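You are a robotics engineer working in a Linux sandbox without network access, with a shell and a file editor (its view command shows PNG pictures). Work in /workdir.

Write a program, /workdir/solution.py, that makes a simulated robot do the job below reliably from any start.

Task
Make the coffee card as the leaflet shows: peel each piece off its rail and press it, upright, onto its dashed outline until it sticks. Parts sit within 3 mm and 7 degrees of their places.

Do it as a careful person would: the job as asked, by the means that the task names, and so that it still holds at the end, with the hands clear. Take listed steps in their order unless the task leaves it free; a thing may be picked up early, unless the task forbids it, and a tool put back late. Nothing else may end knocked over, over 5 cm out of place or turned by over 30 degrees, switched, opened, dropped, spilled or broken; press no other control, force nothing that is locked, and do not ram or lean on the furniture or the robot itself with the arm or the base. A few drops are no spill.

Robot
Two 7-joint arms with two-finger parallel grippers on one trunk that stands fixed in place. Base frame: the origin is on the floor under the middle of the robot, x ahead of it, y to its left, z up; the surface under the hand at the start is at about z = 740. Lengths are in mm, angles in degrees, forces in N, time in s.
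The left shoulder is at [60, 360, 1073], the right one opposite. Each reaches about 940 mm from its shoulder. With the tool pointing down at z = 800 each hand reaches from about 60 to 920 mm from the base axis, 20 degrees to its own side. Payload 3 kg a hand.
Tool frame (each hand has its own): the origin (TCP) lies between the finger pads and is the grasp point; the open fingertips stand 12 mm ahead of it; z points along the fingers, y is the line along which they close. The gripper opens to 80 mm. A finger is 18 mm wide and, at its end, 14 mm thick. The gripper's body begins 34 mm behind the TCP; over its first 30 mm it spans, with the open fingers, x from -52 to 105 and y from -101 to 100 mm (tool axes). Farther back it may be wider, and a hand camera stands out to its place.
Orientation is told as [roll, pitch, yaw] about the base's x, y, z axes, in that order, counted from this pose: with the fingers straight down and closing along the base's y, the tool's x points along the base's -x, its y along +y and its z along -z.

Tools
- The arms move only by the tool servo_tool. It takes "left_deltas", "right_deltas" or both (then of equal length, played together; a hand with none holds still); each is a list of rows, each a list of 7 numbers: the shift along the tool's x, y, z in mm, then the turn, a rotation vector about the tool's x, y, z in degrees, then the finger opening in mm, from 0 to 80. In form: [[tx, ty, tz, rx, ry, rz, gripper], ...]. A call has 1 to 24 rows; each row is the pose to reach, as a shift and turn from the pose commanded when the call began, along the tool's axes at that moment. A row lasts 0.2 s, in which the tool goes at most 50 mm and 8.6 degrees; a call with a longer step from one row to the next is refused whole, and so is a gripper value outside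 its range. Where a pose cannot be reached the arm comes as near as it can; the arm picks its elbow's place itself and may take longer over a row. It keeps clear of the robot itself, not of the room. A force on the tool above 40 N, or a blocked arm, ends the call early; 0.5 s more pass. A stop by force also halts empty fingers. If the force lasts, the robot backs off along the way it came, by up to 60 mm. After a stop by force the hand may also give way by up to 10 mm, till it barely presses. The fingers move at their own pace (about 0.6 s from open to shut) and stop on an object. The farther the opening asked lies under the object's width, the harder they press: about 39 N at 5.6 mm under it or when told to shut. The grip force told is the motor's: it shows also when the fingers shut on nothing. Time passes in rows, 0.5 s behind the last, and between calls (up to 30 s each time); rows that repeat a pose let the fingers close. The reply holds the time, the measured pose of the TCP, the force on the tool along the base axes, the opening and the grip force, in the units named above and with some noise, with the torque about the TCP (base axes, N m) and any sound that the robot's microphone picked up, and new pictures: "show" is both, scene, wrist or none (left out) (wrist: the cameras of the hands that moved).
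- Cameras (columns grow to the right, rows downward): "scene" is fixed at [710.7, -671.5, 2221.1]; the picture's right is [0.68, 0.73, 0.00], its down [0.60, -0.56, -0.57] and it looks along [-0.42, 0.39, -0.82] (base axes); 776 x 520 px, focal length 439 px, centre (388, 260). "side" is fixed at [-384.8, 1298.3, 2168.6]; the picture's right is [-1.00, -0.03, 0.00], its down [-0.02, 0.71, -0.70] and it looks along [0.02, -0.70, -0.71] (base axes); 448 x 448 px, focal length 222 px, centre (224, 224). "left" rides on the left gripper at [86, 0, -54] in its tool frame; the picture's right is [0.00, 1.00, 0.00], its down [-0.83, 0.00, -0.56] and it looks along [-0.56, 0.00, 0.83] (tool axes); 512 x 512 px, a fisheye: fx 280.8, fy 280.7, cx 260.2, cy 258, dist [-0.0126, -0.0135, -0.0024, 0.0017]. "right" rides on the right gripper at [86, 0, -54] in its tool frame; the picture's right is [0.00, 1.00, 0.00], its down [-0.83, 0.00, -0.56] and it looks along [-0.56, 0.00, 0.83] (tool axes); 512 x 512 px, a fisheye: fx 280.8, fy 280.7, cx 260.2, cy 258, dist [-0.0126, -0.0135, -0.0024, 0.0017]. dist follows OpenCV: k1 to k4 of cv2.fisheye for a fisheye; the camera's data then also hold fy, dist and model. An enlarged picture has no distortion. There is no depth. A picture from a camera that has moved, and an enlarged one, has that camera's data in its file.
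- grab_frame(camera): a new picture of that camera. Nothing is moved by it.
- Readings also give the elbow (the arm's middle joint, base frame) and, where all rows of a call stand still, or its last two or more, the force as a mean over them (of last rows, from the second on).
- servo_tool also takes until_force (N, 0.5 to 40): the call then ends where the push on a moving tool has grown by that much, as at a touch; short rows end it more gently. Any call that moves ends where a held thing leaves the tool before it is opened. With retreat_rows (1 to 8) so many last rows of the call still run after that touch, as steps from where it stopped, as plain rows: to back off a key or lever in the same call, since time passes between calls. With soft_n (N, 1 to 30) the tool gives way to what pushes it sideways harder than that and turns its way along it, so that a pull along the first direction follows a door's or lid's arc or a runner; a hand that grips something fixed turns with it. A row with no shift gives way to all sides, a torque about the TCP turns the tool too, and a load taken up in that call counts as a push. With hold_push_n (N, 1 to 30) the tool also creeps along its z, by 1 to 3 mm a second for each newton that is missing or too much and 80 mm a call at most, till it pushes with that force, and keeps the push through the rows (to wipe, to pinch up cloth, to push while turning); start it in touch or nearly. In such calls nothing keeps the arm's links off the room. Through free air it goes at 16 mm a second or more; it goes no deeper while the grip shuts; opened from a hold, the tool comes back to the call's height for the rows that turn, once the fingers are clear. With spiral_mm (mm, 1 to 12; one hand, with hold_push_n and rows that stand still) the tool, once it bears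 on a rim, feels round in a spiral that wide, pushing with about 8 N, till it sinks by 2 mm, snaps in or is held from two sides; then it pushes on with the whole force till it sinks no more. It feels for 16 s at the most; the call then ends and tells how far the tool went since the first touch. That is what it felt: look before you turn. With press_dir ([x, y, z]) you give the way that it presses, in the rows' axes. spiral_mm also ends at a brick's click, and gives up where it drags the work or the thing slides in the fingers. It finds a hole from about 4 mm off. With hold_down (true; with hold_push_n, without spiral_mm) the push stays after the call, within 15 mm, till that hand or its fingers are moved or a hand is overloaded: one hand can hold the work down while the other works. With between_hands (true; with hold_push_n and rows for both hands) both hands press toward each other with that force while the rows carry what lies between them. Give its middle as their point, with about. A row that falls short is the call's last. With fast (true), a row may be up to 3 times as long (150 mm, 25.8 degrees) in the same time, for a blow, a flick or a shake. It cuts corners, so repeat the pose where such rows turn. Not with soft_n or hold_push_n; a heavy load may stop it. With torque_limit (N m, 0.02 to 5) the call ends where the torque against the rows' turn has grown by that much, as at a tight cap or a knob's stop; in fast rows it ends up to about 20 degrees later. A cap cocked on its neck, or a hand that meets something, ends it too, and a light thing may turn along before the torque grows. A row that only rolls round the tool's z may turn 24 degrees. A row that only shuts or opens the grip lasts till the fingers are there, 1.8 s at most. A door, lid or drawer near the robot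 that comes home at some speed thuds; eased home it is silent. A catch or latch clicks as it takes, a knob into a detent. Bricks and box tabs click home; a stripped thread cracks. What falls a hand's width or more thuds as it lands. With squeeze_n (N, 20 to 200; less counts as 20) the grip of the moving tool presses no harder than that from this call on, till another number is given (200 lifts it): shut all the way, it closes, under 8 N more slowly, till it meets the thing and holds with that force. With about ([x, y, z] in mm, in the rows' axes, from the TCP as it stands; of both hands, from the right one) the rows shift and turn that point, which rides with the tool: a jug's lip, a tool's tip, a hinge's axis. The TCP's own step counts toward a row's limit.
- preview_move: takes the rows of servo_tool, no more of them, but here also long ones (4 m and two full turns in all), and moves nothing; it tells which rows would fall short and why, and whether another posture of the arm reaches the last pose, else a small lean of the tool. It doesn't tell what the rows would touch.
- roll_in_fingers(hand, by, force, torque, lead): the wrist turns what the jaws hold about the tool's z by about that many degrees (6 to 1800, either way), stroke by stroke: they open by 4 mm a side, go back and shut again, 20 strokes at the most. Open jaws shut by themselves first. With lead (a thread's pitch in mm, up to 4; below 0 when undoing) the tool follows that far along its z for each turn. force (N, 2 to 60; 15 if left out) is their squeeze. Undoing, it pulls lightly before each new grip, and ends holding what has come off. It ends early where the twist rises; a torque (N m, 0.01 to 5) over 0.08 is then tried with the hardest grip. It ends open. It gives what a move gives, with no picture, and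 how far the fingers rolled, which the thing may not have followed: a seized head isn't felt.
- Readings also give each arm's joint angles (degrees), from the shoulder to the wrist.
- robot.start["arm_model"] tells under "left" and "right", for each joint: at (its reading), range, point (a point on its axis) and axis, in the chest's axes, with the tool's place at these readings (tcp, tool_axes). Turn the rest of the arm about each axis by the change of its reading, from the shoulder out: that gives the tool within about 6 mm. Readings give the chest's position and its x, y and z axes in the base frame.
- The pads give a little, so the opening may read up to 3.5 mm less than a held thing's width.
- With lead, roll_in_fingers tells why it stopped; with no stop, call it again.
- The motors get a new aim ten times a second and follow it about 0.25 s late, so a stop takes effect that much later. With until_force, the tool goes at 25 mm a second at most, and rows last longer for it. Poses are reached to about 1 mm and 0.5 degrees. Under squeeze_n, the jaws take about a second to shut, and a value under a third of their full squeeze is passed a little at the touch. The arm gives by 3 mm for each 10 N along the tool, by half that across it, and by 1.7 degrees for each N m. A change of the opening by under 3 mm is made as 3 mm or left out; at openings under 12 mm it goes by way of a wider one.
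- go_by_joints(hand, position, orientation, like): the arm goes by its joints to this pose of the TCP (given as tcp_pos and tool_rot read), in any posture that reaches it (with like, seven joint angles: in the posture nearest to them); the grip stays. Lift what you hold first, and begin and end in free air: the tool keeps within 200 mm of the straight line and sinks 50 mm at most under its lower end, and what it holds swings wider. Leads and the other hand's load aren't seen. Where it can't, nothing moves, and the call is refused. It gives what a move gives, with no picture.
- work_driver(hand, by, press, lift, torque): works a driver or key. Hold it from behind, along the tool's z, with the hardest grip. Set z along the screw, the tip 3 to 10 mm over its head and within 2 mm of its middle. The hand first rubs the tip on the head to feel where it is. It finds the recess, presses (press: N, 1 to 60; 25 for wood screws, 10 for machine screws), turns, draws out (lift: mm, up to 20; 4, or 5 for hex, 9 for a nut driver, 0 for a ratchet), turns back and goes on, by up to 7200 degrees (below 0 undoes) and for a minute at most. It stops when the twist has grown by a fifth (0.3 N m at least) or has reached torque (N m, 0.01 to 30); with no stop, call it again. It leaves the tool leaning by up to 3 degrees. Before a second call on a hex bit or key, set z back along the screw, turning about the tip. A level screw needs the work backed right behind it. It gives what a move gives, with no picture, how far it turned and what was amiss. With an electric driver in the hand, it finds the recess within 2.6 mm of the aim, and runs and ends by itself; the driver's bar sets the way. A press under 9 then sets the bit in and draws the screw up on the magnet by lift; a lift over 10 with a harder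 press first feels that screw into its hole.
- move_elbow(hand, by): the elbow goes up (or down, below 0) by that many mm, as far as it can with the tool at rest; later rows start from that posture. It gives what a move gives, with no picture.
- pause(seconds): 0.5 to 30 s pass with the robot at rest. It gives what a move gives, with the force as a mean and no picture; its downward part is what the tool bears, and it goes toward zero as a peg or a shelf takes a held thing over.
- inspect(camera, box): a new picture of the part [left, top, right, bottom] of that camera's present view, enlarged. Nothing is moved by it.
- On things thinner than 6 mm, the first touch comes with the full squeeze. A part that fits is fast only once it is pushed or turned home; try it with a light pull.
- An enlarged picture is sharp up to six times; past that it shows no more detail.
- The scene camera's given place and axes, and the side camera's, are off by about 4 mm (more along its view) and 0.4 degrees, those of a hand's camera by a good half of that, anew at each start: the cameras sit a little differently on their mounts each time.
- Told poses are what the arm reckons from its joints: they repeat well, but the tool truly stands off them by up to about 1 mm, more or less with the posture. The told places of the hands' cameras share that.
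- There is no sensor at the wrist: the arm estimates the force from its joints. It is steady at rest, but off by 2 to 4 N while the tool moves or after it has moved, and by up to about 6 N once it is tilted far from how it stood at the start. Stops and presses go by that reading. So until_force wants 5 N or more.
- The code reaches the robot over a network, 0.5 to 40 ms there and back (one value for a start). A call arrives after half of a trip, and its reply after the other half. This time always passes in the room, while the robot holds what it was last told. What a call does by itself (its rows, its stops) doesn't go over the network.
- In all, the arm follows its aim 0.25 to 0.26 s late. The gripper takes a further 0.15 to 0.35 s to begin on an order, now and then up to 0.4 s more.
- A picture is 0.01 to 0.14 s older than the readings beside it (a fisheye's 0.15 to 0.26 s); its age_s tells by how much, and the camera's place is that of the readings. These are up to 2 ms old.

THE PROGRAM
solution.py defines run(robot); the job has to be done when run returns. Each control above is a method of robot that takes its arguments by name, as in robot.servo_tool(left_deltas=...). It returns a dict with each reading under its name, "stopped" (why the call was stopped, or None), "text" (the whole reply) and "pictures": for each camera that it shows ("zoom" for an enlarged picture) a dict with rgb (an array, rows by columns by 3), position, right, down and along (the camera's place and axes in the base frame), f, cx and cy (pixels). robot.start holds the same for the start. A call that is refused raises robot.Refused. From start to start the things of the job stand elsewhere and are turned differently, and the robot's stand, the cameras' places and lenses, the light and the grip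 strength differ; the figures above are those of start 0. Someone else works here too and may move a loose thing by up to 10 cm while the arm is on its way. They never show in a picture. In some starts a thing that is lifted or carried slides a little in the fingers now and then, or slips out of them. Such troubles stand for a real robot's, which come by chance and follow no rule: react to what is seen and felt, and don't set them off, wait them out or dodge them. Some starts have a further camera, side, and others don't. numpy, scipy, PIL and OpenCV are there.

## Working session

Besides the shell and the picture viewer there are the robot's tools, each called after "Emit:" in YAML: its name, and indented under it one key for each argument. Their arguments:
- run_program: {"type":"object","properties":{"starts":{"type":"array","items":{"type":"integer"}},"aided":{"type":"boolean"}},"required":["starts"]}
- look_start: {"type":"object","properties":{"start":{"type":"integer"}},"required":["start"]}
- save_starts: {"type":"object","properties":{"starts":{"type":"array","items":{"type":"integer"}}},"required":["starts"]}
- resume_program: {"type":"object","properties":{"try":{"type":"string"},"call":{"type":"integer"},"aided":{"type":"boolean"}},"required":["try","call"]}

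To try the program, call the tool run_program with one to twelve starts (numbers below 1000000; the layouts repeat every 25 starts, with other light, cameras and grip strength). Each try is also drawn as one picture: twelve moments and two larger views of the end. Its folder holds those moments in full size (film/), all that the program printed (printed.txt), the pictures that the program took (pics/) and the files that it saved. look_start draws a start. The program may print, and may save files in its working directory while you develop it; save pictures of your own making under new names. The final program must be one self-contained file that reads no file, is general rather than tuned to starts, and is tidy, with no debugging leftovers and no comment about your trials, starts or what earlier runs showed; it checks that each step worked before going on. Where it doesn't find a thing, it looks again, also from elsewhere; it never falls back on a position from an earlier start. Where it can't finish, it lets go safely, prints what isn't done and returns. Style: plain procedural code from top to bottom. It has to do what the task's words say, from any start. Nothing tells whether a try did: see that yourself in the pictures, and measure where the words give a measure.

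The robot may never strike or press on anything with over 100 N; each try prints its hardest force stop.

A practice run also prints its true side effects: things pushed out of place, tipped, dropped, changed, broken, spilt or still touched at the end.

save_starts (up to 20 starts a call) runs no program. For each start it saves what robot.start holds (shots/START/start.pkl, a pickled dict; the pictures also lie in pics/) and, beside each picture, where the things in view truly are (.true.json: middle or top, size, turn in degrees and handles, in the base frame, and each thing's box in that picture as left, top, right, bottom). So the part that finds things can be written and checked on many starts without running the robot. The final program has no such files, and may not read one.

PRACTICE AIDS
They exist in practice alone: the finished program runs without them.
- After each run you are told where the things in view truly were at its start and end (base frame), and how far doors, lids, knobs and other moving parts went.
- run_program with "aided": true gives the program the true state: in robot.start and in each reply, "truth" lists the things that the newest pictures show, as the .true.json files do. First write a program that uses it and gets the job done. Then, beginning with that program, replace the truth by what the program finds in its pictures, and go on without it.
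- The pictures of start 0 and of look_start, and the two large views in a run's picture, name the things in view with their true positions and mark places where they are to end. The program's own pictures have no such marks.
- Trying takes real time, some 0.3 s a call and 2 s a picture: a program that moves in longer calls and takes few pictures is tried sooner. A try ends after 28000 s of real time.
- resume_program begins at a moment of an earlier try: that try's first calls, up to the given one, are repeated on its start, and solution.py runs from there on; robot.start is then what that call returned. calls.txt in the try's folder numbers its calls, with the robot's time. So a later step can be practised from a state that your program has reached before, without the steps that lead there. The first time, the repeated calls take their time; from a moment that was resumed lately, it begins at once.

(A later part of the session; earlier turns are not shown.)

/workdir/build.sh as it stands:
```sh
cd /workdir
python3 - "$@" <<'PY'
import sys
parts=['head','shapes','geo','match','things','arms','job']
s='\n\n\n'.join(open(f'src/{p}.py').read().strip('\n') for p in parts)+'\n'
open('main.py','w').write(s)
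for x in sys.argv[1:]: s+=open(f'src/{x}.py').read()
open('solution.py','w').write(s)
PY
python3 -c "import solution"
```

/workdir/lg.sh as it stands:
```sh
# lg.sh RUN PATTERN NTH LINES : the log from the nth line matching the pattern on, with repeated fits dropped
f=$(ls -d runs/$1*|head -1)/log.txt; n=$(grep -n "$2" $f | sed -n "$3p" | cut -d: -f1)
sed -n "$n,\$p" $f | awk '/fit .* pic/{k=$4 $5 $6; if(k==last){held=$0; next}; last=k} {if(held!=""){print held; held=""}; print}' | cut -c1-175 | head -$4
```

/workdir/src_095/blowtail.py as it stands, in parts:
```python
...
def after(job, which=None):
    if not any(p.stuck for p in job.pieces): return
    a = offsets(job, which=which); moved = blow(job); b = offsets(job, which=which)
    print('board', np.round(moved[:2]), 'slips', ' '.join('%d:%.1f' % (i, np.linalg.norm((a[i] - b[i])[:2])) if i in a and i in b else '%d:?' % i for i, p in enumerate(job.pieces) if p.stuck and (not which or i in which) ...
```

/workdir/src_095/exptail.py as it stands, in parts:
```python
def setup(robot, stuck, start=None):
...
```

Emit:
run_program:
  starts: [28,31,34,36,38,3,7,12]

```text
start 28: the program ran to its end; ended at 1138 s after 899 calls; force stops 0; side effects: none; picture: runs/095_start28/film.png
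truly, at the start (base frame, mm): tan ribbed panel middle [730.0, 235.0, 760.0], turned -90.0 degrees; white lower panel middle [635.0, 235.0, 760.0], turned -90.0 degrees; red cup cutout middle [645.0, -215.0, 761.0], turned -90.0 degrees; steam cutout middle [730.0, -215.0, 761.0], turned -90.0 degrees; teal cup cutout middle [645.0, -270.0, 761.0], turned -90.0 degrees; steam cutout middle [730.0, -270.0, 761.0], turned -90.0 degrees; yellow cup cutout middle [645.0, -160.0, 761.0], turned -90.0 degrees; steam cutout middle [730.0, -160.0, 761.0], turned -90.0 degrees; oval coffee label middle [820.0, 280.0, 761.0], turned -90.0 degrees; pink greeting banner middle [820.0, 190.0, 761.0], turned -90.0 degrees; large brown card middle [730.0, 10.0, 751.0], turned -90.0 degrees; green project board middle [730.0, 10.0, 749.0], turned -90.0 degrees
truly, at the end (base frame, mm): tan ribbed panel middle [760.0, -26.0, 753.0], turned -90.0 degrees; white lower panel middle [699.0, -26.0, 753.0], turned -90.0 degrees; red cup cutout middle [704.0, 39.0, 755.0], turned -90.0 degrees; steam cutout middle [751.0, -53.0, 755.0], turned -90.0 degrees; small heart cutout middle [704.0, -53.0, 758.0], turned -89.0 degrees; teal cup cutout middle [704.0, -55.0, 755.0], turned -90.0 degrees; steam cutout middle [750.0, -90.0, 755.0], turned -90.0 degrees; small heart cutout middle [704.0, -90.0, 758.0], turned -90.0 degrees; yellow cup cutout middle [705.0, -92.0, 755.0], turned -90.0 degrees; steam cutout middle [750.0, 40.0, 755.0], turned -90.0 degrees; small heart cutout middle [704.0, 41.0, 758.0], turned -89.0 degrees; oval coffee label middle [704.0, -7.0, 755.0], turned -89.0 degrees; pink greeting banner middle [771.0, -6.0, 755.0], turned -90.0 degrees; large brown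 card middle [729.0, -26.0, 751.0], turned -90.0 degrees; green project board middle [730.0, -27.0, 749.0], turned -90.0 degrees; coffee card leaflet middle [1009.0, 46.0, 873.0], turned -93.0 degrees
board [ -1. -37.] slips 0:0.0 1:0.1 2:0.1 3:0.0 4:0.1 5:0.0 6:0.1 7:0.1 8:0.2 9:0.2 10:0.0 11:0.0 12:0.0
S S

start 31: the program ran to its end; ended at 1129 s after 908 calls; force stops 0; side effects: none; picture: runs/095_start31/film.png
truly, at the start (base frame, mm): tan ribbed panel middle [680.0, 285.0, 760.0], turned -90.0 degrees; white lower panel middle [585.0, 285.0, 760.0], turned -90.0 degrees; red cup cutout middle [595.0, -165.0, 761.0], turned -90.0 degrees; steam cutout middle [680.0, -166.0, 761.0], turned -90.0 degrees; small heart cutout middle [760.0, -165.0, 761.0], turned -90.0 degrees; teal cup cutout middle [595.0, -220.0, 761.0], turned -90.0 degrees; steam cutout middle [680.0, -221.0, 761.0], turned -90.0 degrees; small heart cutout middle [760.0, -220.0, 761.0], turned -90.0 degrees; yellow cup cutout middle [595.0, -110.0, 761.0], turned -90.0 degrees; steam cutout middle [680.0, -111.0, 761.0], turned -90.0 degrees; small heart cutout middle [760.0, -110.0, 761.0], turned -90.0 degrees; oval coffee label middle [770.0, 330.0, 761.0], turned -90.0 degrees; pink greeting banner middle [770.0, 240.0, 761.0], turned -90.0 degrees; large brown card middle [680.0, 60.0, 751.0], turned -90.0 degrees; green project board middle [680.0, 60.0, 749.0], turned -90.0 degrees; coffee card leaflet middle [961.0, 103.0, 873.0], turned -91.0 degrees
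truly, at the end (base frame, mm): tan ribbed panel middle [710.0, 23.0, 753.0], turned -90.0 degrees; white lower panel middle [649.0, 23.0, 753.0], turned -90.0 degrees; red cup cutout middle [655.0, 89.0, 755.0], turned -90.0 degrees; steam cutout middle [700.0, -4.0, 755.0], turned -89.0 degrees; small heart cutout middle [653.0, -4.0, 758.0], turned -90.0 degrees; teal cup cutout middle [654.0, -5.0, 755.0], turned -91.0 degrees; steam cutout middle [701.0, -41.0, 755.0], turned -90.0 degrees; small heart cutout middle [654.0, -41.0, 758.0], turned -91.0 degrees; yellow cup cutout middle [654.0, -42.0, 755.0], turned -91.0 degrees; steam cutout middle [702.0, 89.0, 755.0], turned -90.0 degrees; small heart cutout middle [654.0, 90.0, 758.0], turned -90.0 degrees; oval coffee label middle [655.0, 41.0, 755.0], turned -90.0 degrees; pink greeting banner middle [721.0, 44.0, 755.0], turned -89.0 degrees; large brown card middle [680.0, 22.0, 751.0], turned -90.0 degrees; green project board middle [680.0, 23.0, 749.0], turned -90.0 degrees; coffee card leaflet middle [961.0, 103.0, 873.0], turned -91.0 degrees
board [  1. -38.] slips 0:0.2 1:0.1 2:0.1 3:0.1 4:0.2 5:0.1 6:0.1 7:0.0 8:0.1 9:0.1 10:0.0 11:0.0 12:0.0
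S PICKFAIL S S

start 34: the program ran to its end; ended at 1199 s after 926 calls; force stops 0; side effects: none; picture: runs/095_start34/film.png
truly, at the start (base frame, mm): tan ribbed panel middle [680.0, 335.0, 760.0], turned -90.0 degrees; white lower panel middle [585.0, 335.0, 760.0], turned -90.0 degrees; red cup cutout middle [595.0, -115.0, 761.0], turned -90.0 degrees; steam cutout middle [680.0, -116.0, 761.0], turned -90.0 degrees; teal cup cutout middle [595.0, -170.0, 761.0], turned -90.0 degrees; steam cutout middle [680.0, -171.0, 761.0], turned -90.0 degrees; small heart cutout middle [760.0, -170.0, 761.0], turned -90.0 degrees; yellow cup cutout middle [595.0, -60.0, 761.0], turned -90.0 degrees; steam cutout middle [680.0, -61.0, 761.0], turned -90.0 degrees; oval coffee label middle [770.0, 380.0, 761.0], turned -90.0 degrees; pink greeting banner middle [770.0, 290.0, 761.0], turned -90.0 degrees; large brown card middle [680.0, 110.0, 751.0], turned -90.0 degrees; green project board middle [680.0, 110.0, 749.0], turned -90.0 degrees
truly, at the end (base frame, mm): tan ribbed panel middle [706.0, 93.0, 753.0], turned -90.0 degrees; white lower panel middle [645.0, 95.0, 753.0], turned -90.0 degrees; red cup cutout middle [651.0, 160.0, 755.0], turned -90.0 degrees; steam cutout middle [697.0, 67.0, 755.0], turned -89.0 degrees; small heart cutout middle [650.0, 69.0, 758.0], turned -88.0 degrees; teal cup cutout middle [651.0, 68.0, 755.0], turned -90.0 degrees; steam cutout middle [697.0, 30.0, 755.0], turned -89.0 degrees; small heart cutout middle [650.0, 31.0, 758.0], turned -89.0 degrees; yellow cup cutout middle [651.0, 30.0, 755.0], turned -90.0 degrees; steam cutout middle [697.0, 159.0, 755.0], turned -89.0 degrees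; small heart cutout middle [650.0, 163.0, 758.0], turned -90.0 degrees; oval coffee label middle [651.0, 113.0, 755.0], turned -90.0 degrees; pink greeting banner middle [717.0, 113.0, 755.0], turned -89.0 degrees; large brown card middle [676.0, 95.0, 751.0], turned -90.0 degrees; green project board middle [676.0, 96.0, 749.0], turned -90.0 degrees; coffee card leaflet middle [960.0, 156.0, 873.0], turned -94.0 degrees
board [ -2. -37.] slips 0:0.2 1:0.3 2:0.1 3:0.0 4:0.1 5:1.1 6:0.0 7:0.1 8:0.1 9:0.1 10:0.0 11:0.0 12:0.0
S SLIDE SLIDE SLIDE SLIDE SLIDE SLIDE PICKFAIL S S

start 36: the program ran to its end; ended at 1127 s after 930 calls; force stops 0; side effects: none; picture: runs/095_start36/film.png
truly, at the start (base frame, mm): tan ribbed panel middle [680.0, 235.0, 760.0], turned -90.0 degrees; white lower panel middle [585.0, 235.0, 760.0], turned -90.0 degrees; red cup cutout middle [595.0, -215.0, 761.0], turned -90.0 degrees; steam cutout middle [680.0, -216.0, 761.0], turned -90.0 degrees; small heart cutout middle [760.0, -215.0, 761.0], turned -90.0 degrees; teal cup cutout middle [595.0, -270.0, 761.0], turned -90.0 degrees; steam cutout middle [680.0, -271.0, 761.0], turned -90.0 degrees; small heart cutout middle [760.0, -270.0, 761.0], turned -90.0 degrees; yellow cup cutout middle [595.0, -160.0, 761.0], turned -90.0 degrees; steam cutout middle [680.0, -161.0, 761.0], turned -90.0 degrees; small heart cutout middle [760.0, -160.0, 761.0], turned -90.0 degrees; oval coffee label middle [770.0, 280.0, 761.0], turned -90.0 degrees; pink greeting banner middle [770.0, 190.0, 761.0], turned -90.0 degrees; large brown card middle [680.0, 10.0, 751.0], turned -90.0 degrees; green project board middle [680.0, 10.0, 749.0], turned -90.0 degrees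; coffee card leaflet middle [953.0, 36.0, 873.0], turned -88.0 degrees
truly, at the end (base frame, mm): tan ribbed panel middle [708.0, -26.0, 753.0], turned -90.0 degrees; white lower panel middle [647.0, -27.0, 753.0], turned -90.0 degrees; red cup cutout middle [652.0, 38.0, 755.0], turned -90.0 degrees; steam cutout middle [700.0, -53.0, 755.0], turned -89.0 degrees; small heart cutout middle [652.0, -53.0, 758.0], turned -90.0 degrees; teal cup cutout middle [652.0, -55.0, 755.0], turned -90.0 degrees; steam cutout middle [699.0, -90.0, 755.0], turned -90.0 degrees; small heart cutout middle [651.0, -90.0, 758.0], turned -87.0 degrees; yellow cup cutout middle [652.0, -92.0, 755.0], turned -90.0 degrees; steam cutout middle [698.0, 40.0, 755.0], turned -89.0 degrees; small heart cutout middle [652.0, 40.0, 758.0], turned -89.0 degrees; oval coffee label middle [652.0, -9.0, 755.0], turned -90.0 degrees; pink greeting banner middle [719.0, -7.0, 755.0], turned -90.0 degrees; large brown card middle [677.0, -27.0, 751.0], turned -90.0 degrees; green project board middle [678.0, -28.0, 749.0], turned -90.0 degrees; coffee card leaflet middle [953.0, 36.0, 873.0], turned -88.0 degrees
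board [ -0. -39.] slips 0:0.1 1:0.1 2:0.1 3:0.1 4:0.1 5:0.1 6:0.0 7:0.1 8:0.1 9:0.1 10:0.0 11:0.0 12:0.0
S SLID(-3.6,-0.2,1) SLID(-3.6,0.3,1) PICKFAIL S LINEFAIL S LINEFAIL S PICKFAIL S PICKFAIL S S

start 38: the program ran to its end; ended at 1051 s after 846 calls; force stops 0; side effects: none; picture: runs/095_start38/film.png
truly, at the start (base frame, mm): tan ribbed panel middle [680.0, 285.0, 760.0], turned -90.0 degrees; white lower panel middle [585.0, 285.0, 760.0], turned -90.0 degrees; red cup cutout middle [595.0, -165.0, 761.0], turned -90.0 degrees; steam cutout middle [680.0, -166.0, 761.0], turned -90.0 degrees; small heart cutout middle [760.0, -165.0, 761.0], turned -90.0 degrees; teal cup cutout middle [595.0, -220.0, 761.0], turned -90.0 degrees; steam cutout middle [680.0, -221.0, 761.0], turned -90.0 degrees; small heart cutout middle [760.0, -220.0, 761.0], turned -90.0 degrees; yellow cup cutout middle [595.0, -110.0, 761.0], turned -90.0 degrees; steam cutout middle [680.0, -111.0, 761.0], turned -90.0 degrees; small heart cutout middle [760.0, -110.0, 761.0], turned -90.0 degrees; oval coffee label middle [770.0, 330.0, 761.0], turned -90.0 degrees; pink greeting banner middle [770.0, 240.0, 761.0], turned -90.0 degrees; large brown card middle [680.0, 60.0, 751.0], turned -90.0 degrees; green project board middle [680.0, 60.0, 749.0], turned -90.0 degrees
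truly, at the end (base frame, mm): tan ribbed panel middle [709.0, 28.0, 753.0], turned -90.0 degrees; white lower panel middle [648.0, 28.0, 753.0], turned -90.0 degrees; red cup cutout middle [654.0, 92.0, 755.0], turned -90.0 degrees; steam cutout middle [699.0, 1.0, 755.0], turned -90.0 degrees; small heart cutout middle [653.0, 0.0, 758.0], turned -90.0 degrees; teal cup cutout middle [653.0, -1.0, 755.0], turned -90.0 degrees; steam cutout middle [700.0, -36.0, 755.0], turned -90.0 degrees; small heart cutout middle [652.0, -34.0, 758.0], turned -90.0 degrees; yellow cup cutout middle [653.0, -36.0, 755.0], turned -90.0 degrees; steam cutout middle [701.0, 94.0, 755.0], turned -90.0 degrees; small heart cutout middle [654.0, 94.0, 758.0], turned -89.0 degrees; oval coffee label middle [653.0, 46.0, 755.0], turned -91.0 degrees; pink greeting banner middle [720.0, 47.0, 755.0], turned -90.0 degrees; large brown card middle [678.0, 27.0, 751.0], turned -90.0 degrees; green project board middle [679.0, 27.0, 749.0], turned -90.0 degrees; coffee card leaflet middle [967.0, 128.0, 873.0], turned -91.0 degrees
board [ -0. -33.] slips 0:0.4 1:0.2 2:0.2 3:0.1 4:0.1 5:0.2 6:0.1 7:0.1 8:0.1 9:0.1 10:0.0 11:0.0 12:0.0
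S S

start 3: the program ran to its end; ended at 1104 s after 872 calls; force stops 0; side effects: none; picture: runs/095_start3/film.png
truly, at the start (base frame, mm): tan ribbed panel middle [730.0, 235.0, 760.0], turned -90.0 degrees; white lower panel middle [635.0, 235.0, 760.0], turned -90.0 degrees; red cup cutout middle [645.0, -215.0, 761.0], turned -90.0 degrees; steam cutout middle [730.0, -215.0, 761.0], turned -90.0 degrees; teal cup cutout middle [645.0, -270.0, 761.0], turned -90.0 degrees; steam cutout middle [730.0, -270.0, 761.0], turned -90.0 degrees; yellow cup cutout middle [645.0, -160.0, 761.0], turned -90.0 degrees; steam cutout middle [730.0, -160.0, 761.0], turned -90.0 degrees; oval coffee label middle [820.0, 280.0, 761.0], turned -90.0 degrees; pink greeting banner middle [820.0, 190.0, 761.0], turned -90.0 degrees; large brown card middle [730.0, 10.0, 751.0], turned -90.0 degrees; green project board middle [730.0, 10.0, 749.0], turned -90.0 degrees
truly, at the end (base frame, mm): tan ribbed panel middle [763.0, -24.0, 753.0], turned -90.0 degrees; white lower panel middle [701.0, -24.0, 753.0], turned -90.0 degrees; red cup cutout middle [706.0, 41.0, 755.0], turned -90.0 degrees; steam cutout middle [753.0, -50.0, 755.0], turned -90.0 degrees; small heart cutout middle [705.0, -52.0, 758.0], turned -89.0 degrees; teal cup cutout middle [706.0, -53.0, 755.0], turned -90.0 degrees; steam cutout middle [753.0, -88.0, 755.0], turned -90.0 degrees; small heart cutout middle [705.0, -88.0, 758.0], turned -90.0 degrees; yellow cup cutout middle [706.0, -89.0, 755.0], turned -90.0 degrees; steam cutout middle [753.0, 42.0, 755.0], turned -90.0 degrees; small heart cutout middle [705.0, 42.0, 758.0], turned -90.0 degrees; oval coffee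 label middle [706.0, -6.0, 755.0], turned -90.0 degrees; pink greeting banner middle [775.0, -4.0, 755.0], turned -89.0 degrees; large brown card middle [732.0, -24.0, 751.0], turned -90.0 degrees; green project board middle [732.0, -25.0, 749.0], turned -90.0 degrees; blue project board middle [835.0, 10.0, 581.0], turned -90.0 degrees
board [  2. -34.] slips 0:0.3 1:0.3 2:0.0 3:0.1 4:0.1 5:0.1 6:0.1 7:0.0 8:0.3 9:0.2 10:0.0 11:0.1 12:0.0
S S

start 7: the program ran to its end; ended at 1063 s after 847 calls; force stops 0; side effects: none; picture: runs/095_start7/film.png
truly, at the start (base frame, mm): tan ribbed panel middle [730.0, 385.0, 760.0], turned -90.0 degrees; white lower panel middle [635.0, 385.0, 760.0], turned -90.0 degrees; red cup cutout middle [645.0, -65.0, 761.0], turned -90.0 degrees; steam cutout middle [730.0, -65.0, 761.0], turned -90.0 degrees; teal cup cutout middle [645.0, -120.0, 761.0], turned -90.0 degrees; steam cutout middle [730.0, -120.0, 761.0], turned -90.0 degrees; yellow cup cutout middle [645.0, -10.0, 761.0], turned -90.0 degrees; steam cutout middle [730.0, -10.0, 761.0], turned -90.0 degrees; oval coffee label middle [820.0, 430.0, 761.0], turned -90.0 degrees; pink greeting banner middle [820.0, 340.0, 761.0], turned -90.0 degrees; large brown card middle [730.0, 160.0, 751.0], turned -90.0 degrees; green project board middle [730.0, 160.0, 749.0], turned -90.0 degrees
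truly, at the end (base frame, mm): tan ribbed panel middle [758.0, 124.0, 753.0], turned -90.0 degrees; white lower panel middle [697.0, 124.0, 753.0], turned -90.0 degrees; red cup cutout middle [703.0, 190.0, 755.0], turned -90.0 degrees; steam cutout middle [750.0, 97.0, 755.0], turned -90.0 degrees; small heart cutout middle [702.0, 98.0, 758.0], turned -90.0 degrees; teal cup cutout middle [702.0, 97.0, 755.0], turned -90.0 degrees; steam cutout middle [749.0, 61.0, 755.0], turned -90.0 degrees; small heart cutout middle [703.0, 191.0, 758.0], turned -91.0 degrees; yellow cup cutout middle [703.0, 59.0, 755.0], turned -90.0 degrees; steam cutout middle [749.0, 194.0, 755.0], turned -91.0 degrees; small heart cutout middle [702.0, 61.0, 758.0], turned -90.0 degrees; oval coffee label middle [703.0, 143.0, 755.0], turned -90.0 degrees; pink greeting banner middle [770.0, 144.0, 755.0], turned -90.0 degrees; large brown card middle [728.0, 124.0, 751.0], turned -90.0 degrees; green project board middle [728.0, 125.0, 749.0], turned -90.0 degrees; coffee card leaflet middle [1008.0, 125.0, 873.0], turned -91.0 degrees
board [ -1. -35.] slips 0:0.2 1:0.1 2:0.0 3:0.0 4:0.1 5:0.2 6:0.1 7:3.5 8:0.0 9:0.1 10:0.0 11:0.0 12:0.0
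S SLID(0.2,-0.4,-5) SLID(-0.7,0.5,-6) S

start 12: the program ran to its end; ended at 1101 s after 886 calls; force stops 0; side effects: none; picture: runs/095_start12/film.png
truly, at the start (base frame, mm): tan ribbed panel middle [730.0, 285.0, 760.0], turned -90.0 degrees; white lower panel middle [635.0, 285.0, 760.0], turned -90.0 degrees; red cup cutout middle [645.0, -165.0, 761.0], turned -90.0 degrees; steam cutout middle [730.0, -166.0, 761.0], turned -90.0 degrees; teal cup cutout middle [645.0, -220.0, 761.0], turned -90.0 degrees; steam cutout middle [730.0, -221.0, 761.0], turned -90.0 degrees; yellow cup cutout middle [645.0, -110.0, 761.0], turned -90.0 degrees; steam cutout middle [730.0, -111.0, 761.0], turned -90.0 degrees; oval coffee label middle [820.0, 330.0, 761.0], turned -90.0 degrees; pink greeting banner middle [820.0, 240.0, 761.0], turned -90.0 degrees; green project board middle [730.0, 60.0, 749.0], turned -90.0 degrees; large brown card middle [730.0, 60.0, 751.0], turned -90.0 degrees
truly, at the end (base frame, mm): tan ribbed panel middle [759.0, 27.0, 753.0], turned -89.0 degrees; white lower panel middle [697.0, 26.0, 753.0], turned -89.0 degrees; red cup cutout middle [702.0, 92.0, 755.0], turned -89.0 degrees; steam cutout middle [751.0, 1.0, 755.0], turned -89.0 degrees; small heart cutout middle [703.0, 0.0, 758.0], turned -89.0 degrees; teal cup cutout middle [704.0, -2.0, 755.0], turned -89.0 degrees; steam cutout middle [751.0, -36.0, 755.0], turned -89.0 degrees; small heart cutout middle [704.0, -36.0, 758.0], turned -90.0 degrees; yellow cup cutout middle [704.0, -38.0, 755.0], turned -89.0 degrees; steam cutout middle [748.0, 94.0, 755.0], turned -90.0 degrees; small heart cutout middle [702.0, 95.0, 758.0],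 turned -92.0 degrees; oval coffee label middle [703.0, 46.0, 755.0], turned -89.0 degrees; pink greeting banner middle [770.0, 47.0, 755.0], turned -90.0 degrees; large brown card middle [728.0, 27.0, 751.0], turned -89.0 degrees; green project board middle [729.0, 26.0, 749.0], turned -89.0 degrees; coffee card leaflet middle [998.0, 5.0, 873.0], turned -91.0 degrees
board [ -1. -34.] slips 0:0.2 1:0.2 2:0.1 3:0.6 4:0.1 5:0.1 6:0.1 7:0.0 8:0.1 9:0.2 10:0.0 11:0.0 12:0.0
S SLID(-0.2,-1.0,-5) SLID(-0.4,-0.8,-5) S
```

```bash
cd /workdir && cut -c1-110 runs/095_start7/sum.txt; sh lg.sh 095_start7 "press \.\.\." 8 42 | cut -c1-130;  cut -c1-130 runs/095_start34/sum.txt | head -14
```

```text
S 
white panel l/0/0 -0.0,-0.3,-0.0 P 0.2,-0.3,0.1 
tan panel l/0/0 -0.0,-0.3,0.2 P -0.0,-0.3,0.2 
yellow cup l/0/0 -0.3,0.5,-0.2 P -0.3,0.4,-0.3 
teal cup l/0/0 -0.8,0.0,-0.3 P -0.8,0.0,-0.4 
red cup l/0/0 -0.4,0.8,-0.2 P -0.5,0.9,-0.4 
banner l/0/0 -0.5,1.0,-0.0 P -0.5,0.9,0.0 
oval l/0/0 -0.5,0.4,-0.3 P -0.5,0.4,-0.2 
steam l/90/0 0.4,0.3,-0.2 P 0.6,0.2,-0.2 
steam l/90/2 SLID(0.2,-0.4,-5) 0.6,0.6,-0.2 P 0.8,0.6,-0.4 
steam r/90/0> 
steam l/90/0 SLID(-0.7,0.5,-6) 0.2,-0.0,0.0 P 0.2,0.0,0.1 
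heart r/-180/0> 
heart l/0/0 0.3,0.8,-0.5 P 0.3,0.7,-0.4 
heart r/90/7 0.7,-0.3,-0.4 P 0.7,-0.3,-0.4 
heart r/90/10 0.0,-0.4,-0.4 P 0.0,-0.5,-0.4 0.5,-0.3,0.2 -0.2,-0.5,0.2 -0.2,0.5,-0.2 -0.7,0.0,-0.3 -0.5,0.9,-0
 551.0   press ...
 553.0          l 2 [750.2, 226.1, 783.9, 3.0] err [-0.1, -0.1, -0.3, -0.1] F [1.0, -0.6, -1.0] gap 0.0 22.7  
 553.7          l 1 [757.2, 226.4, 768.6, -0.3] err [-0.8, 0.2, 0.6, -0.1] F [-0.2, -1.3, -0.9] gap 0.0 22.6  
 555.2          l 5 [757.8, 226.0, 760.1, -0.2] err [-0.2, -0.2, -0.1, 0.0] F [-0.3, -0.6, 1.3] gap 0.0 22.2  
 556.5          l 4 [758.0, 226.0, 758.6, -0.2] err [0.0, -0.2, -1.6, 0.0] F [0.0, -0.7, 1.7] gap 0.0 22.7  
 557.5          l 2 [757.9, 226.1, 760.2, -0.2] err [-0.1, -0.1, 0.0, 0.0] F [1.4, -0.3, -0.3] gap 0.0 22.9  
 558.8          l 4 [758.0, 226.1, 758.2, -0.2] err [0.0, -0.1, -2.0, 0.0] F [1.3, -1.8, 0.4] gap 0.0 22.9  
 559.7          l 2 [757.9, 226.0, 760.1, -0.2] err [-0.1, -0.2, -0.1, 0.0] F [1.3, -1.1, 0.8] gap 0.0 22.9  
 561.0          l 4 [757.8, 226.0, 757.8, -0.2] err [-0.2, -0.2, -2.4, 0.0] F [1.6, -1.1, 2.2] gap 0.0 22.8  
 561.9          l 2 [758.1, 226.1, 759.9, -0.2] err [0.1, -0.1, -0.3, 0.0] F [1.4, 0.1, 1.1] gap 0.0 22.7  
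 563.3          l 4 [757.9, 226.1, 757.6, -0.2] err [-0.1, -0.1, -2.6, 0.0] F [0.0, -0.1, 3.0] gap 0.0 22.3  
 564.2          l 2 [758.0, 226.1, 759.6, -0.2] err [0.0, -0.1, -0.6, 0.0] F [0.6, -0.5, 0.4] gap 0.0 22.3  
 565.5          l 4 [757.9, 226.0, 757.4, -0.2] err [-0.1, -0.2, -2.8, 0.0] F [1.1, 0.4, 0.5] gap 0.0 22.6  
 566.4          l 2 [757.7, 225.8, 759.6, -0.2] err [-0.3, -0.4, -0.6, 0.0] F [-0.8, -2.9, 0.3] gap 0.0 22.9  
 567.7          l 4 [757.7, 225.9, 757.7, -0.2] err [-0.3, -0.3, -2.5, 0.0] F [0.4, -1.5, 2.2] gap 0.0 23.1  
 568.6          l 2 [757.9, 226.0, 759.6, -0.2] err [-0.1, -0.2, -0.6, 0.0] F [0.9, -1.7, -0.2] gap 0.0 22.4  
 570.0          l 4 [757.8, 226.5, 757.5, -0.2] err [-0.2, 0.3, -2.7, 0.0] F [-1.1, -2.5, 4.4] gap 0.0 22.5  
 570.9          l 2 [757.9, 226.5, 759.6, -0.2] err [-0.1, 0.3, -0.6, 0.0] F [0.1, -1.6, 0.2] gap 0.0 22.8  
 571.8          l 2 [757.6, 226.4, 768.2, -0.2] err [-0.3, 0.2, 0.2, 0.0] F [-0.2, -0.6, -1.6] gap 0.0 23.4  
 572.5          l 1 [758.6, 226.4, 767.4, -0.2] err [0.6, 0.2, -0.1, 0.0] F [-1.1, -0.2, 0.0] gap 0.0 22.8  
 574.0          l 5 [757.9, 226.3, 759.9, -0.2] err [-0.1, 0.1, 0.2, 0.0] F [-0.1, 0.1, 0.0] gap 0.0 22.9  
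 575.4          l 4 [757.8, 226.3, 757.6, -0.2] err [-0.2, 0.1, -2.1, 0.0] F [-1.0, -1.3, 3.5] gap 0.0 23.2  
 576.3          l 2 [758.0, 226.4, 759.7, -0.2] err [0.0, 0.2, 0.0, 0.0] F [-0.2, -1.2, 0.2] gap 0.0 22.8  
 577.6          l 4 [757.9, 226.2, 757.6, -0.2] err [-0.1, -0.0, -2.1, 0.0] F [-1.0, -1.5, 3.0] gap 0.0 23.0  
 578.5          l 2 [757.9, 226.3, 759.6, -0.2] err [-0.1, 0.1, -0.1, 0.0] F [1.3, -1.4, 1.9] gap 0.0 22.9  
 579.8          l 4 [757.9, 226.2, 757.7, -0.2] err [-0.1, -0.0, -2.0, 0.0] F [0.1, -0.6, 4.0] gap 0.0 23.0  
 580.7          l 2 [758.0, 226.5, 759.5, -0.2] err [0.0, 0.3, -0.2, 0.0] F [0.3, -1.7, 0.1] gap 0.0 22.9  
 582.1          l 4 [757.8, 226.3, 757.6, -0.2] err [-0.2, 0.1, -2.1, 0.0] F [0.2, -0.9, 1.7] gap 0.0 22.4  
 583.0          l 2 [757.7, 226.3, 759.7, -0.2] err [-0.3, 0.1, 0.0, 0.0] F [1.7, -0.1, 1.3] gap 0.0 23.0  
 584.3          l 4 [757.7, 226.2, 757.8, -0.2] err [-0.3, -0.0, -1.9, 0.0] F [-0.5, -0.6, 0.6] gap 0.0 22.9  
 585.2          l 2 [757.9, 226.1, 759.6, -0.2] err [-0.1, -0.1, -0.1, 0.0] F [-0.2, -2.0, -1.1] gap 0.0 22.9  
 586.1          l 2 [757.7, 226.2, 767.2, -0.2] err [-0.3, -0.0, -0.3, 0.0] F [0.5, -1.5, 0.7] gap 0.0 23.0  
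 587.5          l 4 [749.3, 226.7, 782.2, -0.2] err [-0.2, 0.4, -0.0, 0.0] F [-0.4, -2.6, -0.4] gap 39.9 0.0  
 587.5   press => True P
 587.5   check_place ...
 587.5     fit tan panel pic 47 [0.74] [758.03, 160.61, 754.2, -90.03] dz 0.0 guess [757.78, 160.11, 754.2, -90.03] t 0.2
 587.5     fit tan panel pic 47 [0.74, 0.57, 0.49] [758.03, 160.61, 754.2, -90.03] dz 0.0 guess [757.78, 160.11, 754.2, -90.03] t 
 587.5     fit steam pic 47 [0.94] [749.66, 226.61, 757.2, -90.25] dz 0.0 guess [749.47, 227.22, 757.2, -90.03] t 0.1
 587.5   check_place => True 0.6,0.2,-0.2
 587.5   choose ...
 587.5   choose => 
steam l/90/2
S 
white panel l/0/0 0.2,0.1,0.1 P -0.1,0.1,-0.1 
tan panel l/0/0 4.5,0.0,0.0 
tan panel l/0/0 SLIDE 4.4,0.0,0.0 
tan panel l/0/0 SLIDE 4.3,0.0,0.0 
tan panel l/0/0 SLIDE 4.5,0.0,0.0 
tan panel l/0/0 SLIDE 4.5,0.1,0.0 
tan panel l/0/0 SLIDE 4.5,0.1,0.0 
tan panel l/0/0 SLIDE 1.9,-0.3,0.3 P 2.0,-0.2,0.3 
yellow cup l/0/0 slope(-20,-2)NOFIT@24 PICKFAIL S 
yellow cup l/0/0 0.0,-0.0,0.3 P 0.1,-0.1,0.2 
teal cup l/0/0 -0.5,-0.0,0.3 P -0.6,-0.1,0.3 
red cup l/0/0 -0.4,0.2,-0.0 P -0.6,0.2,-0.1 
banner l/0/0 0.1,0.2,0.3 P 0.0,0.2,0.4 
```

```bash
cd /workdir && grep -n "press =>" runs/095_start7/log.txt | cut -c1-40 | tr '\n' ' '; echo; head -3 runs/095_start7/calls.txt | cut -c1-150; awk '{print}' runs/095_start7/calls.txt | grep -E " 58[4-9]\.| 59[0-2]\." | cut -c1-100; cat > src/exp7.py <<'E'


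def run(robot):
    job = setup(robot, NSTUCK)
    after(job, (6, 7))
NSTUCK = 8
E
sh build.sh devtail blowtail setup exp7
```

```text
115: 122.1   press => True P 221: 222.4   press => True P 305: 291.2   press => True P 375: 344.5   press => True P 447: 400.0   press => True P 525: 461.4   press => True P 605: 526.4   press => True P 683: 587.5   press => True P 767: 652.9   press => True P 866: 747.0   press => True P 969: 846.5   press => True P 1053: 915.9   press => True P 1127: 969.5   press => True P 
1 0.1 s grab_frame
2 0.3 s grab_frame
3 3.0 s servo_tool
469 584.3 s servo_tool
470 585.2 s servo_tool
471 586.1 s servo_tool
472 587.5 s servo_tool
473 587.5 s inspect
474 590.8 s servo_tool
475 590.8 s inspect
476 591.9 s servo_tool
477 592.8 s servo_tool
```

Emit:
resume_program:
  try: "095_start7"
  call: 473

```text
start 7: the program ran to its end; ended at 643 s after 42 calls; force stops 0; side effects: none; picture: runs/096_start7/film.png
truly, at the start (base frame, mm): tan ribbed panel middle [730.0, 385.0, 760.0], turned -90.0 degrees; white lower panel middle [635.0, 385.0, 760.0], turned -90.0 degrees; red cup cutout middle [645.0, -65.0, 761.0], turned -90.0 degrees; steam cutout middle [730.0, -65.0, 761.0], turned -90.0 degrees; teal cup cutout middle [645.0, -120.0, 761.0], turned -90.0 degrees; steam cutout middle [730.0, -120.0, 761.0], turned -90.0 degrees; yellow cup cutout middle [645.0, -10.0, 761.0], turned -90.0 degrees; steam cutout middle [730.0, -10.0, 761.0], turned -90.0 degrees; oval coffee label middle [820.0, 430.0, 761.0], turned -90.0 degrees; pink greeting banner middle [820.0, 340.0, 761.0], turned -90.0 degrees; large brown card middle [730.0, 160.0, 751.0], turned -90.0 degrees; green project board middle [730.0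, 160.0, 749.0], turned -90.0 degrees
truly, at the end (base frame, mm): tan ribbed panel middle [758.0, 126.0, 753.0], turned -90.0 degrees; white lower panel middle [697.0, 125.0, 753.0], turned -90.0 degrees; red cup cutout middle [703.0, 191.0, 755.0], turned -90.0 degrees; steam cutout middle [729.0, -101.0, 761.0], turned -90.0 degrees; small heart cutout middle [809.0, -100.0, 761.0], turned -90.0 degrees; teal cup cutout middle [703.0, 98.0, 755.0], turned -90.0 degrees; steam cutout middle [729.0, -156.0, 761.0], turned -90.0 degrees; small heart cutout middle [809.0, -155.0, 761.0], turned -90.0 degrees; yellow cup cutout middle [703.0, 60.0, 755.0], turned -90.0 degrees; steam cutout middle [750.0, 192.0, 755.0], turned -90.0 degrees; small heart cutout middle [809.0, -45.0, 761.0], turned -90.0 degrees; oval coffee label middle [703.0, 144.0, 755.0], turned -90.0 degrees; pink greeting banner middle [771.0, 145.0, 755.0], turned -90.0 degrees; green project board middle [729.0, 125.0, 749.0], turned -90.0 degrees; large brown card middle [728.0, 125.0, 751.0], turned -90.0 degrees; coffee card leaflet middle [1008.0, 125.0, 873.0], turned -91.0 degrees
board [  0. -36.] slips 6:0.1 7:0.0
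```

```bash
cd /workdir && for t in 652.9 747.0 846.5 915.9 969.5; do grep " $t s" runs/095_start7/calls.txt | tail -1; done; sed -i 's/^NSTUCK = 8/NSTUCK = 10/; s/after(job, (6, 7))/after(job, (7, 8))/' src/exp7.py; sh build.sh devtail blowtail setup exp7
```

```text
531 652.9 s inspect
599 747.0 s inspect
671 846.5 s inspect
729 915.9 s inspect
777 969.5 s inspect
```

Emit:
resume_program:
  try: "095_start7"
  call: 599

```text
start 7: the program ran to its end; ended at 801 s after 42 calls; force stops 0; side effects: none; picture: runs/097_start7/film.png
truly, at the start (base frame, mm): tan ribbed panel middle [730.0, 385.0, 760.0], turned -90.0 degrees; white lower panel middle [635.0, 385.0, 760.0], turned -90.0 degrees; red cup cutout middle [645.0, -65.0, 761.0], turned -90.0 degrees; steam cutout middle [730.0, -65.0, 761.0], turned -90.0 degrees; teal cup cutout middle [645.0, -120.0, 761.0], turned -90.0 degrees; steam cutout middle [730.0, -120.0, 761.0], turned -90.0 degrees; yellow cup cutout middle [645.0, -10.0, 761.0], turned -90.0 degrees; steam cutout middle [730.0, -10.0, 761.0], turned -90.0 degrees; oval coffee label middle [820.0, 430.0, 761.0], turned -90.0 degrees; pink greeting banner middle [820.0, 340.0, 761.0], turned -90.0 degrees; large brown card middle [730.0, 160.0, 751.0], turned -90.0 degrees; green project board middle [730.0, 160.0, 749.0], turned -90.0 degrees
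truly, at the end (base frame, mm): tan ribbed panel middle [758.0, 124.0, 753.0], turned -90.0 degrees; white lower panel middle [697.0, 124.0, 753.0], turned -90.0 degrees; red cup cutout middle [703.0, 190.0, 755.0], turned -90.0 degrees; steam cutout middle [750.0, 97.0, 755.0], turned -90.0 degrees; small heart cutout middle [808.0, -102.0, 761.0], turned -90.0 degrees; teal cup cutout middle [702.0, 97.0, 755.0], turned -90.0 degrees; steam cutout middle [749.0, 61.0, 755.0], turned -90.0 degrees; small heart cutout middle [808.0, -157.0, 761.0], turned -90.0 degrees; yellow cup cutout middle [703.0, 59.0, 755.0], turned -90.0 degrees; steam cutout middle [749.0, 190.0, 755.0], turned -90.0 degrees; small heart cutout middle [808.0, -47.0, 761.0], turned -90.0 degrees; oval coffee label middle [703.0, 143.0, 755.0], turned -90.0 degrees; pink greeting banner middle [770.0, 144.0, 755.0], turned -90.0 degrees; large brown card middle [728.0, 124.0, 751.0], turned -90.0 degrees; green project board middle [728.0, 124.0, 749.0], turned -90.0 degrees; coffee card leaflet middle [1008.0, 125.0, 873.0], turned -91.0 degrees
board [ -1. -37.] slips 7:0.2 8:0.1
```

```bash
cd /workdir && sed -i 's/^NSTUCK = 10/NSTUCK = 11/' src/exp7.py; sh build.sh devtail blowtail setup exp7
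```

```text
(no output)
```

Emit:
resume_program:
  try: "095_start7"
  call: 671

```text
start 7: the program ran to its end; ended at 898 s after 42 calls; force stops 0; side effects: none; picture: runs/098_start7/film.png
truly, at the start (base frame, mm): tan ribbed panel middle [730.0, 385.0, 760.0], turned -90.0 degrees; white lower panel middle [635.0, 385.0, 760.0], turned -90.0 degrees; red cup cutout middle [645.0, -65.0, 761.0], turned -90.0 degrees; steam cutout middle [730.0, -65.0, 761.0], turned -90.0 degrees; teal cup cutout middle [645.0, -120.0, 761.0], turned -90.0 degrees; steam cutout middle [730.0, -120.0, 761.0], turned -90.0 degrees; yellow cup cutout middle [645.0, -10.0, 761.0], turned -90.0 degrees; steam cutout middle [730.0, -10.0, 761.0], turned -90.0 degrees; oval coffee label middle [820.0, 430.0, 761.0], turned -90.0 degrees; pink greeting banner middle [820.0, 340.0, 761.0], turned -90.0 degrees; large brown card middle [730.0, 160.0, 751.0], turned -90.0 degrees; green project board middle [730.0, 160.0, 749.0], turned -90.0 degrees
truly, at the end (base frame, mm): tan ribbed panel middle [758.0, 127.0, 753.0], turned -90.0 degrees; white lower panel middle [697.0, 126.0, 753.0], turned -90.0 degrees; red cup cutout middle [703.0, 192.0, 755.0], turned -90.0 degrees; steam cutout middle [750.0, 99.0, 755.0], turned -90.0 degrees; small heart cutout middle [809.0, -99.0, 761.0], turned -90.0 degrees; teal cup cutout middle [703.0, 99.0, 755.0], turned -90.0 degrees; steam cutout middle [750.0, 63.0, 755.0], turned -90.0 degrees; small heart cutout middle [703.0, 193.0, 758.0], turned -91.0 degrees; yellow cup cutout middle [703.0, 61.0, 755.0], turned -90.0 degrees; steam cutout middle [749.0, 193.0, 755.0], turned -90.0 degrees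; small heart cutout middle [809.0, -44.0, 761.0], turned -90.0 degrees; oval coffee label middle [703.0, 145.0, 755.0], turned -90.0 degrees; pink greeting banner middle [771.0, 146.0, 755.0], turned -90.0 degrees; large brown card middle [728.0, 126.0, 751.0], turned -90.0 degrees; green project board middle [728.0, 126.0, 749.0], turned -90.0 degrees; coffee card leaflet middle [1008.0, 125.0, 873.0], turned -91.0 degrees
board [  0. -35.] slips 7:0.3 8:0.1
```

Emit:
resume_program:
  try: "095_start7"
  call: 777

```text
start 7: the program ran to its end; ended at 1025 s after 42 calls; force stops 0; side effects: none; picture: runs/099_start7/film.png
truly, at the start (base frame, mm): tan ribbed panel middle [730.0, 385.0, 760.0], turned -90.0 degrees; white lower panel middle [635.0, 385.0, 760.0], turned -90.0 degrees; red cup cutout middle [645.0, -65.0, 761.0], turned -90.0 degrees; steam cutout middle [730.0, -65.0, 761.0], turned -90.0 degrees; teal cup cutout middle [645.0, -120.0, 761.0], turned -90.0 degrees; steam cutout middle [730.0, -120.0, 761.0], turned -90.0 degrees; yellow cup cutout middle [645.0, -10.0, 761.0], turned -90.0 degrees; steam cutout middle [730.0, -10.0, 761.0], turned -90.0 degrees; oval coffee label middle [820.0, 430.0, 761.0], turned -90.0 degrees; pink greeting banner middle [820.0, 340.0, 761.0], turned -90.0 degrees; large brown card middle [730.0, 160.0, 751.0], turned -90.0 degrees; green project board middle [730.0, 160.0, 749.0], turned -90.0 degrees
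truly, at the end (base frame, mm): tan ribbed panel middle [758.0, 124.0, 753.0], turned -90.0 degrees; white lower panel middle [697.0, 124.0, 753.0], turned -90.0 degrees; red cup cutout middle [703.0, 189.0, 755.0], turned -90.0 degrees; steam cutout middle [750.0, 97.0, 755.0], turned -90.0 degrees; small heart cutout middle [702.0, 98.0, 758.0], turned -90.0 degrees; teal cup cutout middle [703.0, 97.0, 755.0], turned -90.0 degrees; steam cutout middle [749.0, 60.0, 755.0], turned -89.0 degrees; small heart cutout middle [703.0, 191.0, 758.0], turned -91.0 degrees; yellow cup cutout middle [703.0, 59.0, 755.0], turned -90.0 degrees; steam cutout middle [749.0, 194.0, 755.0], turned -91.0 degrees; small heart cutout middle [702.0, 61.0, 758.0], turned -90.0 degrees; oval coffee label middle [703.0, 143.0, 755.0], turned -90.0 degrees; pink greeting banner middle [771.0, 144.0, 755.0], turned -90.0 degrees; large brown card middle [728.0, 124.0, 751.0], turned -90.0 degrees; green project board middle [728.0, 124.0, 749.0], turned -90.0 degrees; coffee card leaflet middle [1008.0, 125.0, 873.0], turned -91.0 degrees
board [ -3. -37.] slips 7:3.5 8:0.2
```

```bash
cd /workdir && awk '$1>846 && $1<972' runs/095_start7/log.txt | grep -v " fit \|held heart\|\.\.\." | awk '!/ r 2 .*gap 0.0/' | sed 's/err \[[^]]*\] //' | cut -c1-125 | head -90
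```

```text
 846.5          l 4 [703.6, 228.4, 785.0, -91.3] F [0.2, 0.0, 0.0] gap 23.1 0.1  
 846.5   press => True P
 846.5   check_place => True 0.3,0.7,-0.4
 846.5   choose => 
 850.1          l 13 [459.9, 481.0, 1000.6, 0.0] F [-0.9, -2.3, 0.9] gap 23.1 0.1  
 854.2          r 18 [808.6, -64.4, 782.5, 0.6] F [-0.8, -1.1, 0.5] gap 18.2 0.1  
 855.5          r 4 [809.6, -65.5, 784.5, 0.6] F [-0.9, 0.2, -0.4] gap 18.2 0.0  
 856.6          r 2 [808.2, -64.6, 772.3, -0.2] F [-0.1, -1.0, 1.7] gap 18.2 0.0  
 857.5          r 2 [808.3, -64.7, 765.8, -0.2] F [-0.5, -2.6, 1.4] gap 18.2 0.1  
 859.9          r 17 [808.1, -64.7, 759.4, -0.2] F [-0.4, -0.5, 1.5] gap 18.2 0.1 stopped in row 9 (right hand): TOUCH 
 860.6          r 1 [808.3, -64.6, 759.4, -0.2] F [-0.3, -0.6, 1.7] gap 18.2 0.1  
 861.5          r 2 [808.3, -64.6, 759.4, -0.2] F [-0.4, -0.6, 1.5] gap 15.2 0.1  
 862.4          r 2 [808.3, -64.7, 759.4, -0.2] F [-0.7, -0.6, 1.4] gap 11.9 18.9  
 863.5          r 3 [808.3, -64.3, 763.5, -0.2] F [-1.9, 0.3, 0.8] gap 11.9 19.0  
 864.6          r 3 [808.7, -64.4, 784.1, -0.2] F [-0.5, -1.8, -1.5] gap 11.9 19.2  
 864.6   pick_up => [0.12, 0.2, 2.57, -90.31] mat 750.9 
 867.8          r 13 [700.7, 135.5, 783.3, -0.2] F [-0.4, -0.7, -1.1] gap 11.9 19.0  
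 867.8   line_up => [0.26, 0.38, 2.57, -89.69] 
 869.2          r 2 [701.8, 135.8, 772.1, -0.7] F [-0.1, 0.9, 1.0] gap 11.9 18.7  
 870.7          r 5 [701.5, 134.8, 761.3, -0.7] F [-0.8, 0.4, -0.3] gap 11.9 19.0  
 872.1          r 3 [701.5, 135.1, 757.7, -0.7] F [-0.8, -1.0, 0.9] gap 11.9 18.6  
 872.1   lay_down => True 
 873.2          r 2 [701.5, 135.1, 757.9, -0.7] F [-0.6, -1.6, 0.7] gap 19.1 0.1  
 874.9          r 6 [701.9, 135.2, 783.6, -0.7] F [-0.7, -0.8, -1.0] gap 19.1 0.0  
 874.9   check_place => True 0.7,-0.3,-0.4
 874.9   ERR heart right -1 7 arm 0.19 -0.44 held 0.35 -0.13 parent -0.25 -0.09 total 0.28 -0.66 turn -0.43 dz -0.85
 877.4          r 1 [709.8, 135.8, 771.8, -0.7] F [0.5, -1.2, 0.7] gap 0.0 25.9  
 879.2          r 6 [709.6, 135.1, 762.9, -0.7] F [-0.9, -0.7, 1.5] gap 0.0 26.1  
 880.5          r 4 [709.4, 135.1, 760.7, -0.7] F [-0.2, -0.7, 0.5] gap 0.0 25.5  
 882.7          r 4 [709.5, 134.9, 761.1, -0.7] F [-0.6, -1.4, 1.0] gap 0.0 25.7  
 885.0          r 4 [709.6, 135.0, 761.0, -0.7] F [-0.3, -0.9, 0.9] gap 0.0 25.3  
 887.2          r 4 [709.9, 135.3, 760.8, -0.7] F [0.6, -1.0, 2.8] gap 0.0 25.3  
 889.4          r 4 [709.9, 135.2, 760.5, -0.7] F [2.3, -0.4, 2.7] gap 0.0 26.0  
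 891.7          r 4 [709.4, 135.0, 760.7, -0.7] F [0.9, -0.1, 3.4] gap 0.0 25.8  
 893.9          r 4 [709.8, 135.1, 760.4, -0.7] F [-0.1, -2.0, 3.4] gap 0.0 25.6  
 896.1          r 4 [709.8, 135.4, 760.6, -0.7] F [-0.8, -0.9, 3.7] gap 0.0 25.7  
 898.4          r 4 [709.5, 134.8, 760.8, -0.7] F [1.8, 1.3, 5.3] gap 0.0 26.0  
 900.9          r 1 [709.8, 134.8, 770.7, -0.7] F [-1.9, -1.1, 0.0] gap 0.0 25.7  
 902.5          r 5 [709.8, 135.0, 763.5, -0.7] F [-1.1, -0.2, 1.1] gap 0.0 26.0  
 903.8          r 4 [709.9, 135.3, 760.7, -0.7] F [-1.3, -0.3, 3.2] gap 0.0 25.5  
 906.0          r 4 [710.2, 135.4, 760.9, -0.7] F [-1.2, 0.3, 2.9] gap 0.0 26.2  
 908.2          r 4 [709.7, 135.5, 760.7, -0.7] F [-1.3, 0.1, 1.9] gap 0.0 25.6  
 910.5          r 4 [709.9, 135.5, 760.8, -0.7] F [0.3, -1.0, 0.8] gap 0.0 26.1  
 912.7          r 4 [709.9, 135.3, 760.8, -0.7] F [0.0, -1.3, 0.9] gap 0.0 26.3  
 915.9          r 4 [701.4, 135.4, 784.5, -0.7] F [-1.5, 0.2, -1.4] gap 23.1 0.0  
 915.9   press => True P
 915.9   check_place => True 0.7,-0.3,-0.4
 915.9   choose => 
 918.5          r 8 [810.4, -10.6, 784.7, 1.1] F [0.3, 0.0, 0.0] gap 19.1 0.1  
 919.5          r 2 [809.0, -8.4, 771.4, -0.5] F [-0.3, -1.1, 1.4] gap 19.1 0.0  
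 920.4          r 2 [809.1, -8.5, 765.7, -0.5] F [-1.6, -0.8, 0.9] gap 19.1 0.0  
 922.8          r 18 [809.2, -8.7, 759.6, -0.4] F [-1.2, -0.5, 0.9] gap 19.1 0.1 stopped in row 9 (right hand): TOUCH 
 923.5          r 1 [809.2, -8.6, 759.6, -0.4] F [-1.3, -0.4, 1.0] gap 19.1 0.0  
 924.9          r 2 [809.2, -8.7, 759.6, -0.5] F [-1.2, -0.7, 1.1] gap 15.2 0.5  
 925.8          r 2 [809.2, -8.8, 759.6, -0.5] F [-0.6, -0.6, 0.9] gap 11.9 18.9  
 927.0          r 3 [809.0, -8.8, 762.6, -0.4] F [-0.6, -0.5, 0.5] gap 11.9 18.9  
 928.1          r 3 [809.5, -8.4, 783.9, -0.4] F [-0.5, -0.6, -0.2] gap 11.9 18.3  
 928.1   pick_up => [-0.21, -0.15, 2.39, -90.08] mat 750.9 
 930.6          r 10 [701.7, 96.9, 783.8, -0.4] F [-1.2, -0.4, 1.3] gap 12.2 18.9  
 930.6   line_up => [-0.58, 0.49, 2.39, -89.46] 
 932.0          r 2 [703.7, 97.9, 773.4, -0.9] F [-0.5, -0.8, 0.9] gap 12.2 19.2  
 933.5          r 5 [703.6, 97.5, 762.5, -0.9] F [-0.5, -0.6, -0.4] gap 12.2 19.4  
 934.8          r 3 [703.4, 97.4, 758.5, -0.9] F [-0.7, -0.8, 1.1] gap 12.2 19.6  
 934.8   lay_down => True 
 936.1          r 2 [703.4, 97.4, 758.5, -0.9] F [-0.7, -0.8, 1.0] gap 19.1 0.1  
 937.9          r 6 [703.5, 97.6, 783.5, -0.9] F [-0.7, -1.2, -0.5] gap 19.1 0.0  
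 937.9   check_place => True 0.0,-0.4,-0.4
 937.9   ERR heart right -1 10 arm 0.21 -0.25 held 0.06 0.13 parent 0.16 0.11 total 0.43 -0.02 turn -0.42 dz -0.49
 940.2          r 1 [711.0, 97.4, 771.2, -0.9] F [-1.4, -0.8, -1.1] gap 0.0 24.9  
 941.8          r 5 [711.0, 97.8, 762.5, -0.9] F [0.0, 0.2, 0.7] gap 0.0 25.6  
 943.1          r 4 [710.9, 97.6, 761.3, -0.9] F [-0.2, 0.4, 0.9] gap 0.0 24.4  
 945.3          r 4 [711.0, 97.5, 760.3, -0.9] F [-0.8, -0.4, -0.1] gap 0.0 25.0  
 947.5          r 4 [711.0, 97.6, 760.3, -0.9] F [-0.9, -0.4, 0.9] gap 0.0 24.4  
 949.8          r 4 [710.9, 97.7, 760.4, -0.9] F [-1.5, -0.1, 2.7] gap 0.0 25.0  
 952.0          r 4 [711.1, 97.5, 760.5, -0.9] F [-1.1, 0.0, 4.0] gap 0.0 25.1  
 954.6          r 1 [711.1, 97.4, 770.6, -0.9] F [-0.4, -0.8, 0.0] gap 0.0 24.6  
 956.1          r 5 [711.2, 97.7, 763.3, -0.9] F [-0.2, -0.6, 0.4] gap 0.0 24.5  
 957.4          r 4 [711.1, 97.7, 760.3, -0.9] F [-1.6, 0.6, 2.9] gap 0.0 25.3  
 959.6          r 4 [711.3, 97.9, 760.2, -0.9] F [-1.7, 1.1, 3.2] gap 0.0 25.1  
 961.9          r 4 [711.4, 98.2, 760.3, -0.9] F [-0.3, 0.5, 1.4] gap 0.0 24.9  
 964.1          r 4 [711.3, 98.0, 760.4, -0.9] F [0.0, -0.7, 0.5] gap 0.0 24.9  
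 966.4          r 4 [711.3, 98.1, 760.8, -0.9] F [-0.7, -1.0, 1.8] gap 0.0 24.6  
 969.5          r 4 [702.9, 97.6, 785.0, -0.9] F [-0.6, 0.1, 0.0] gap 23.1 0.0  
 969.5   press => True P
 969.5   check_place => True 0.0,-0.5,-0.4
```

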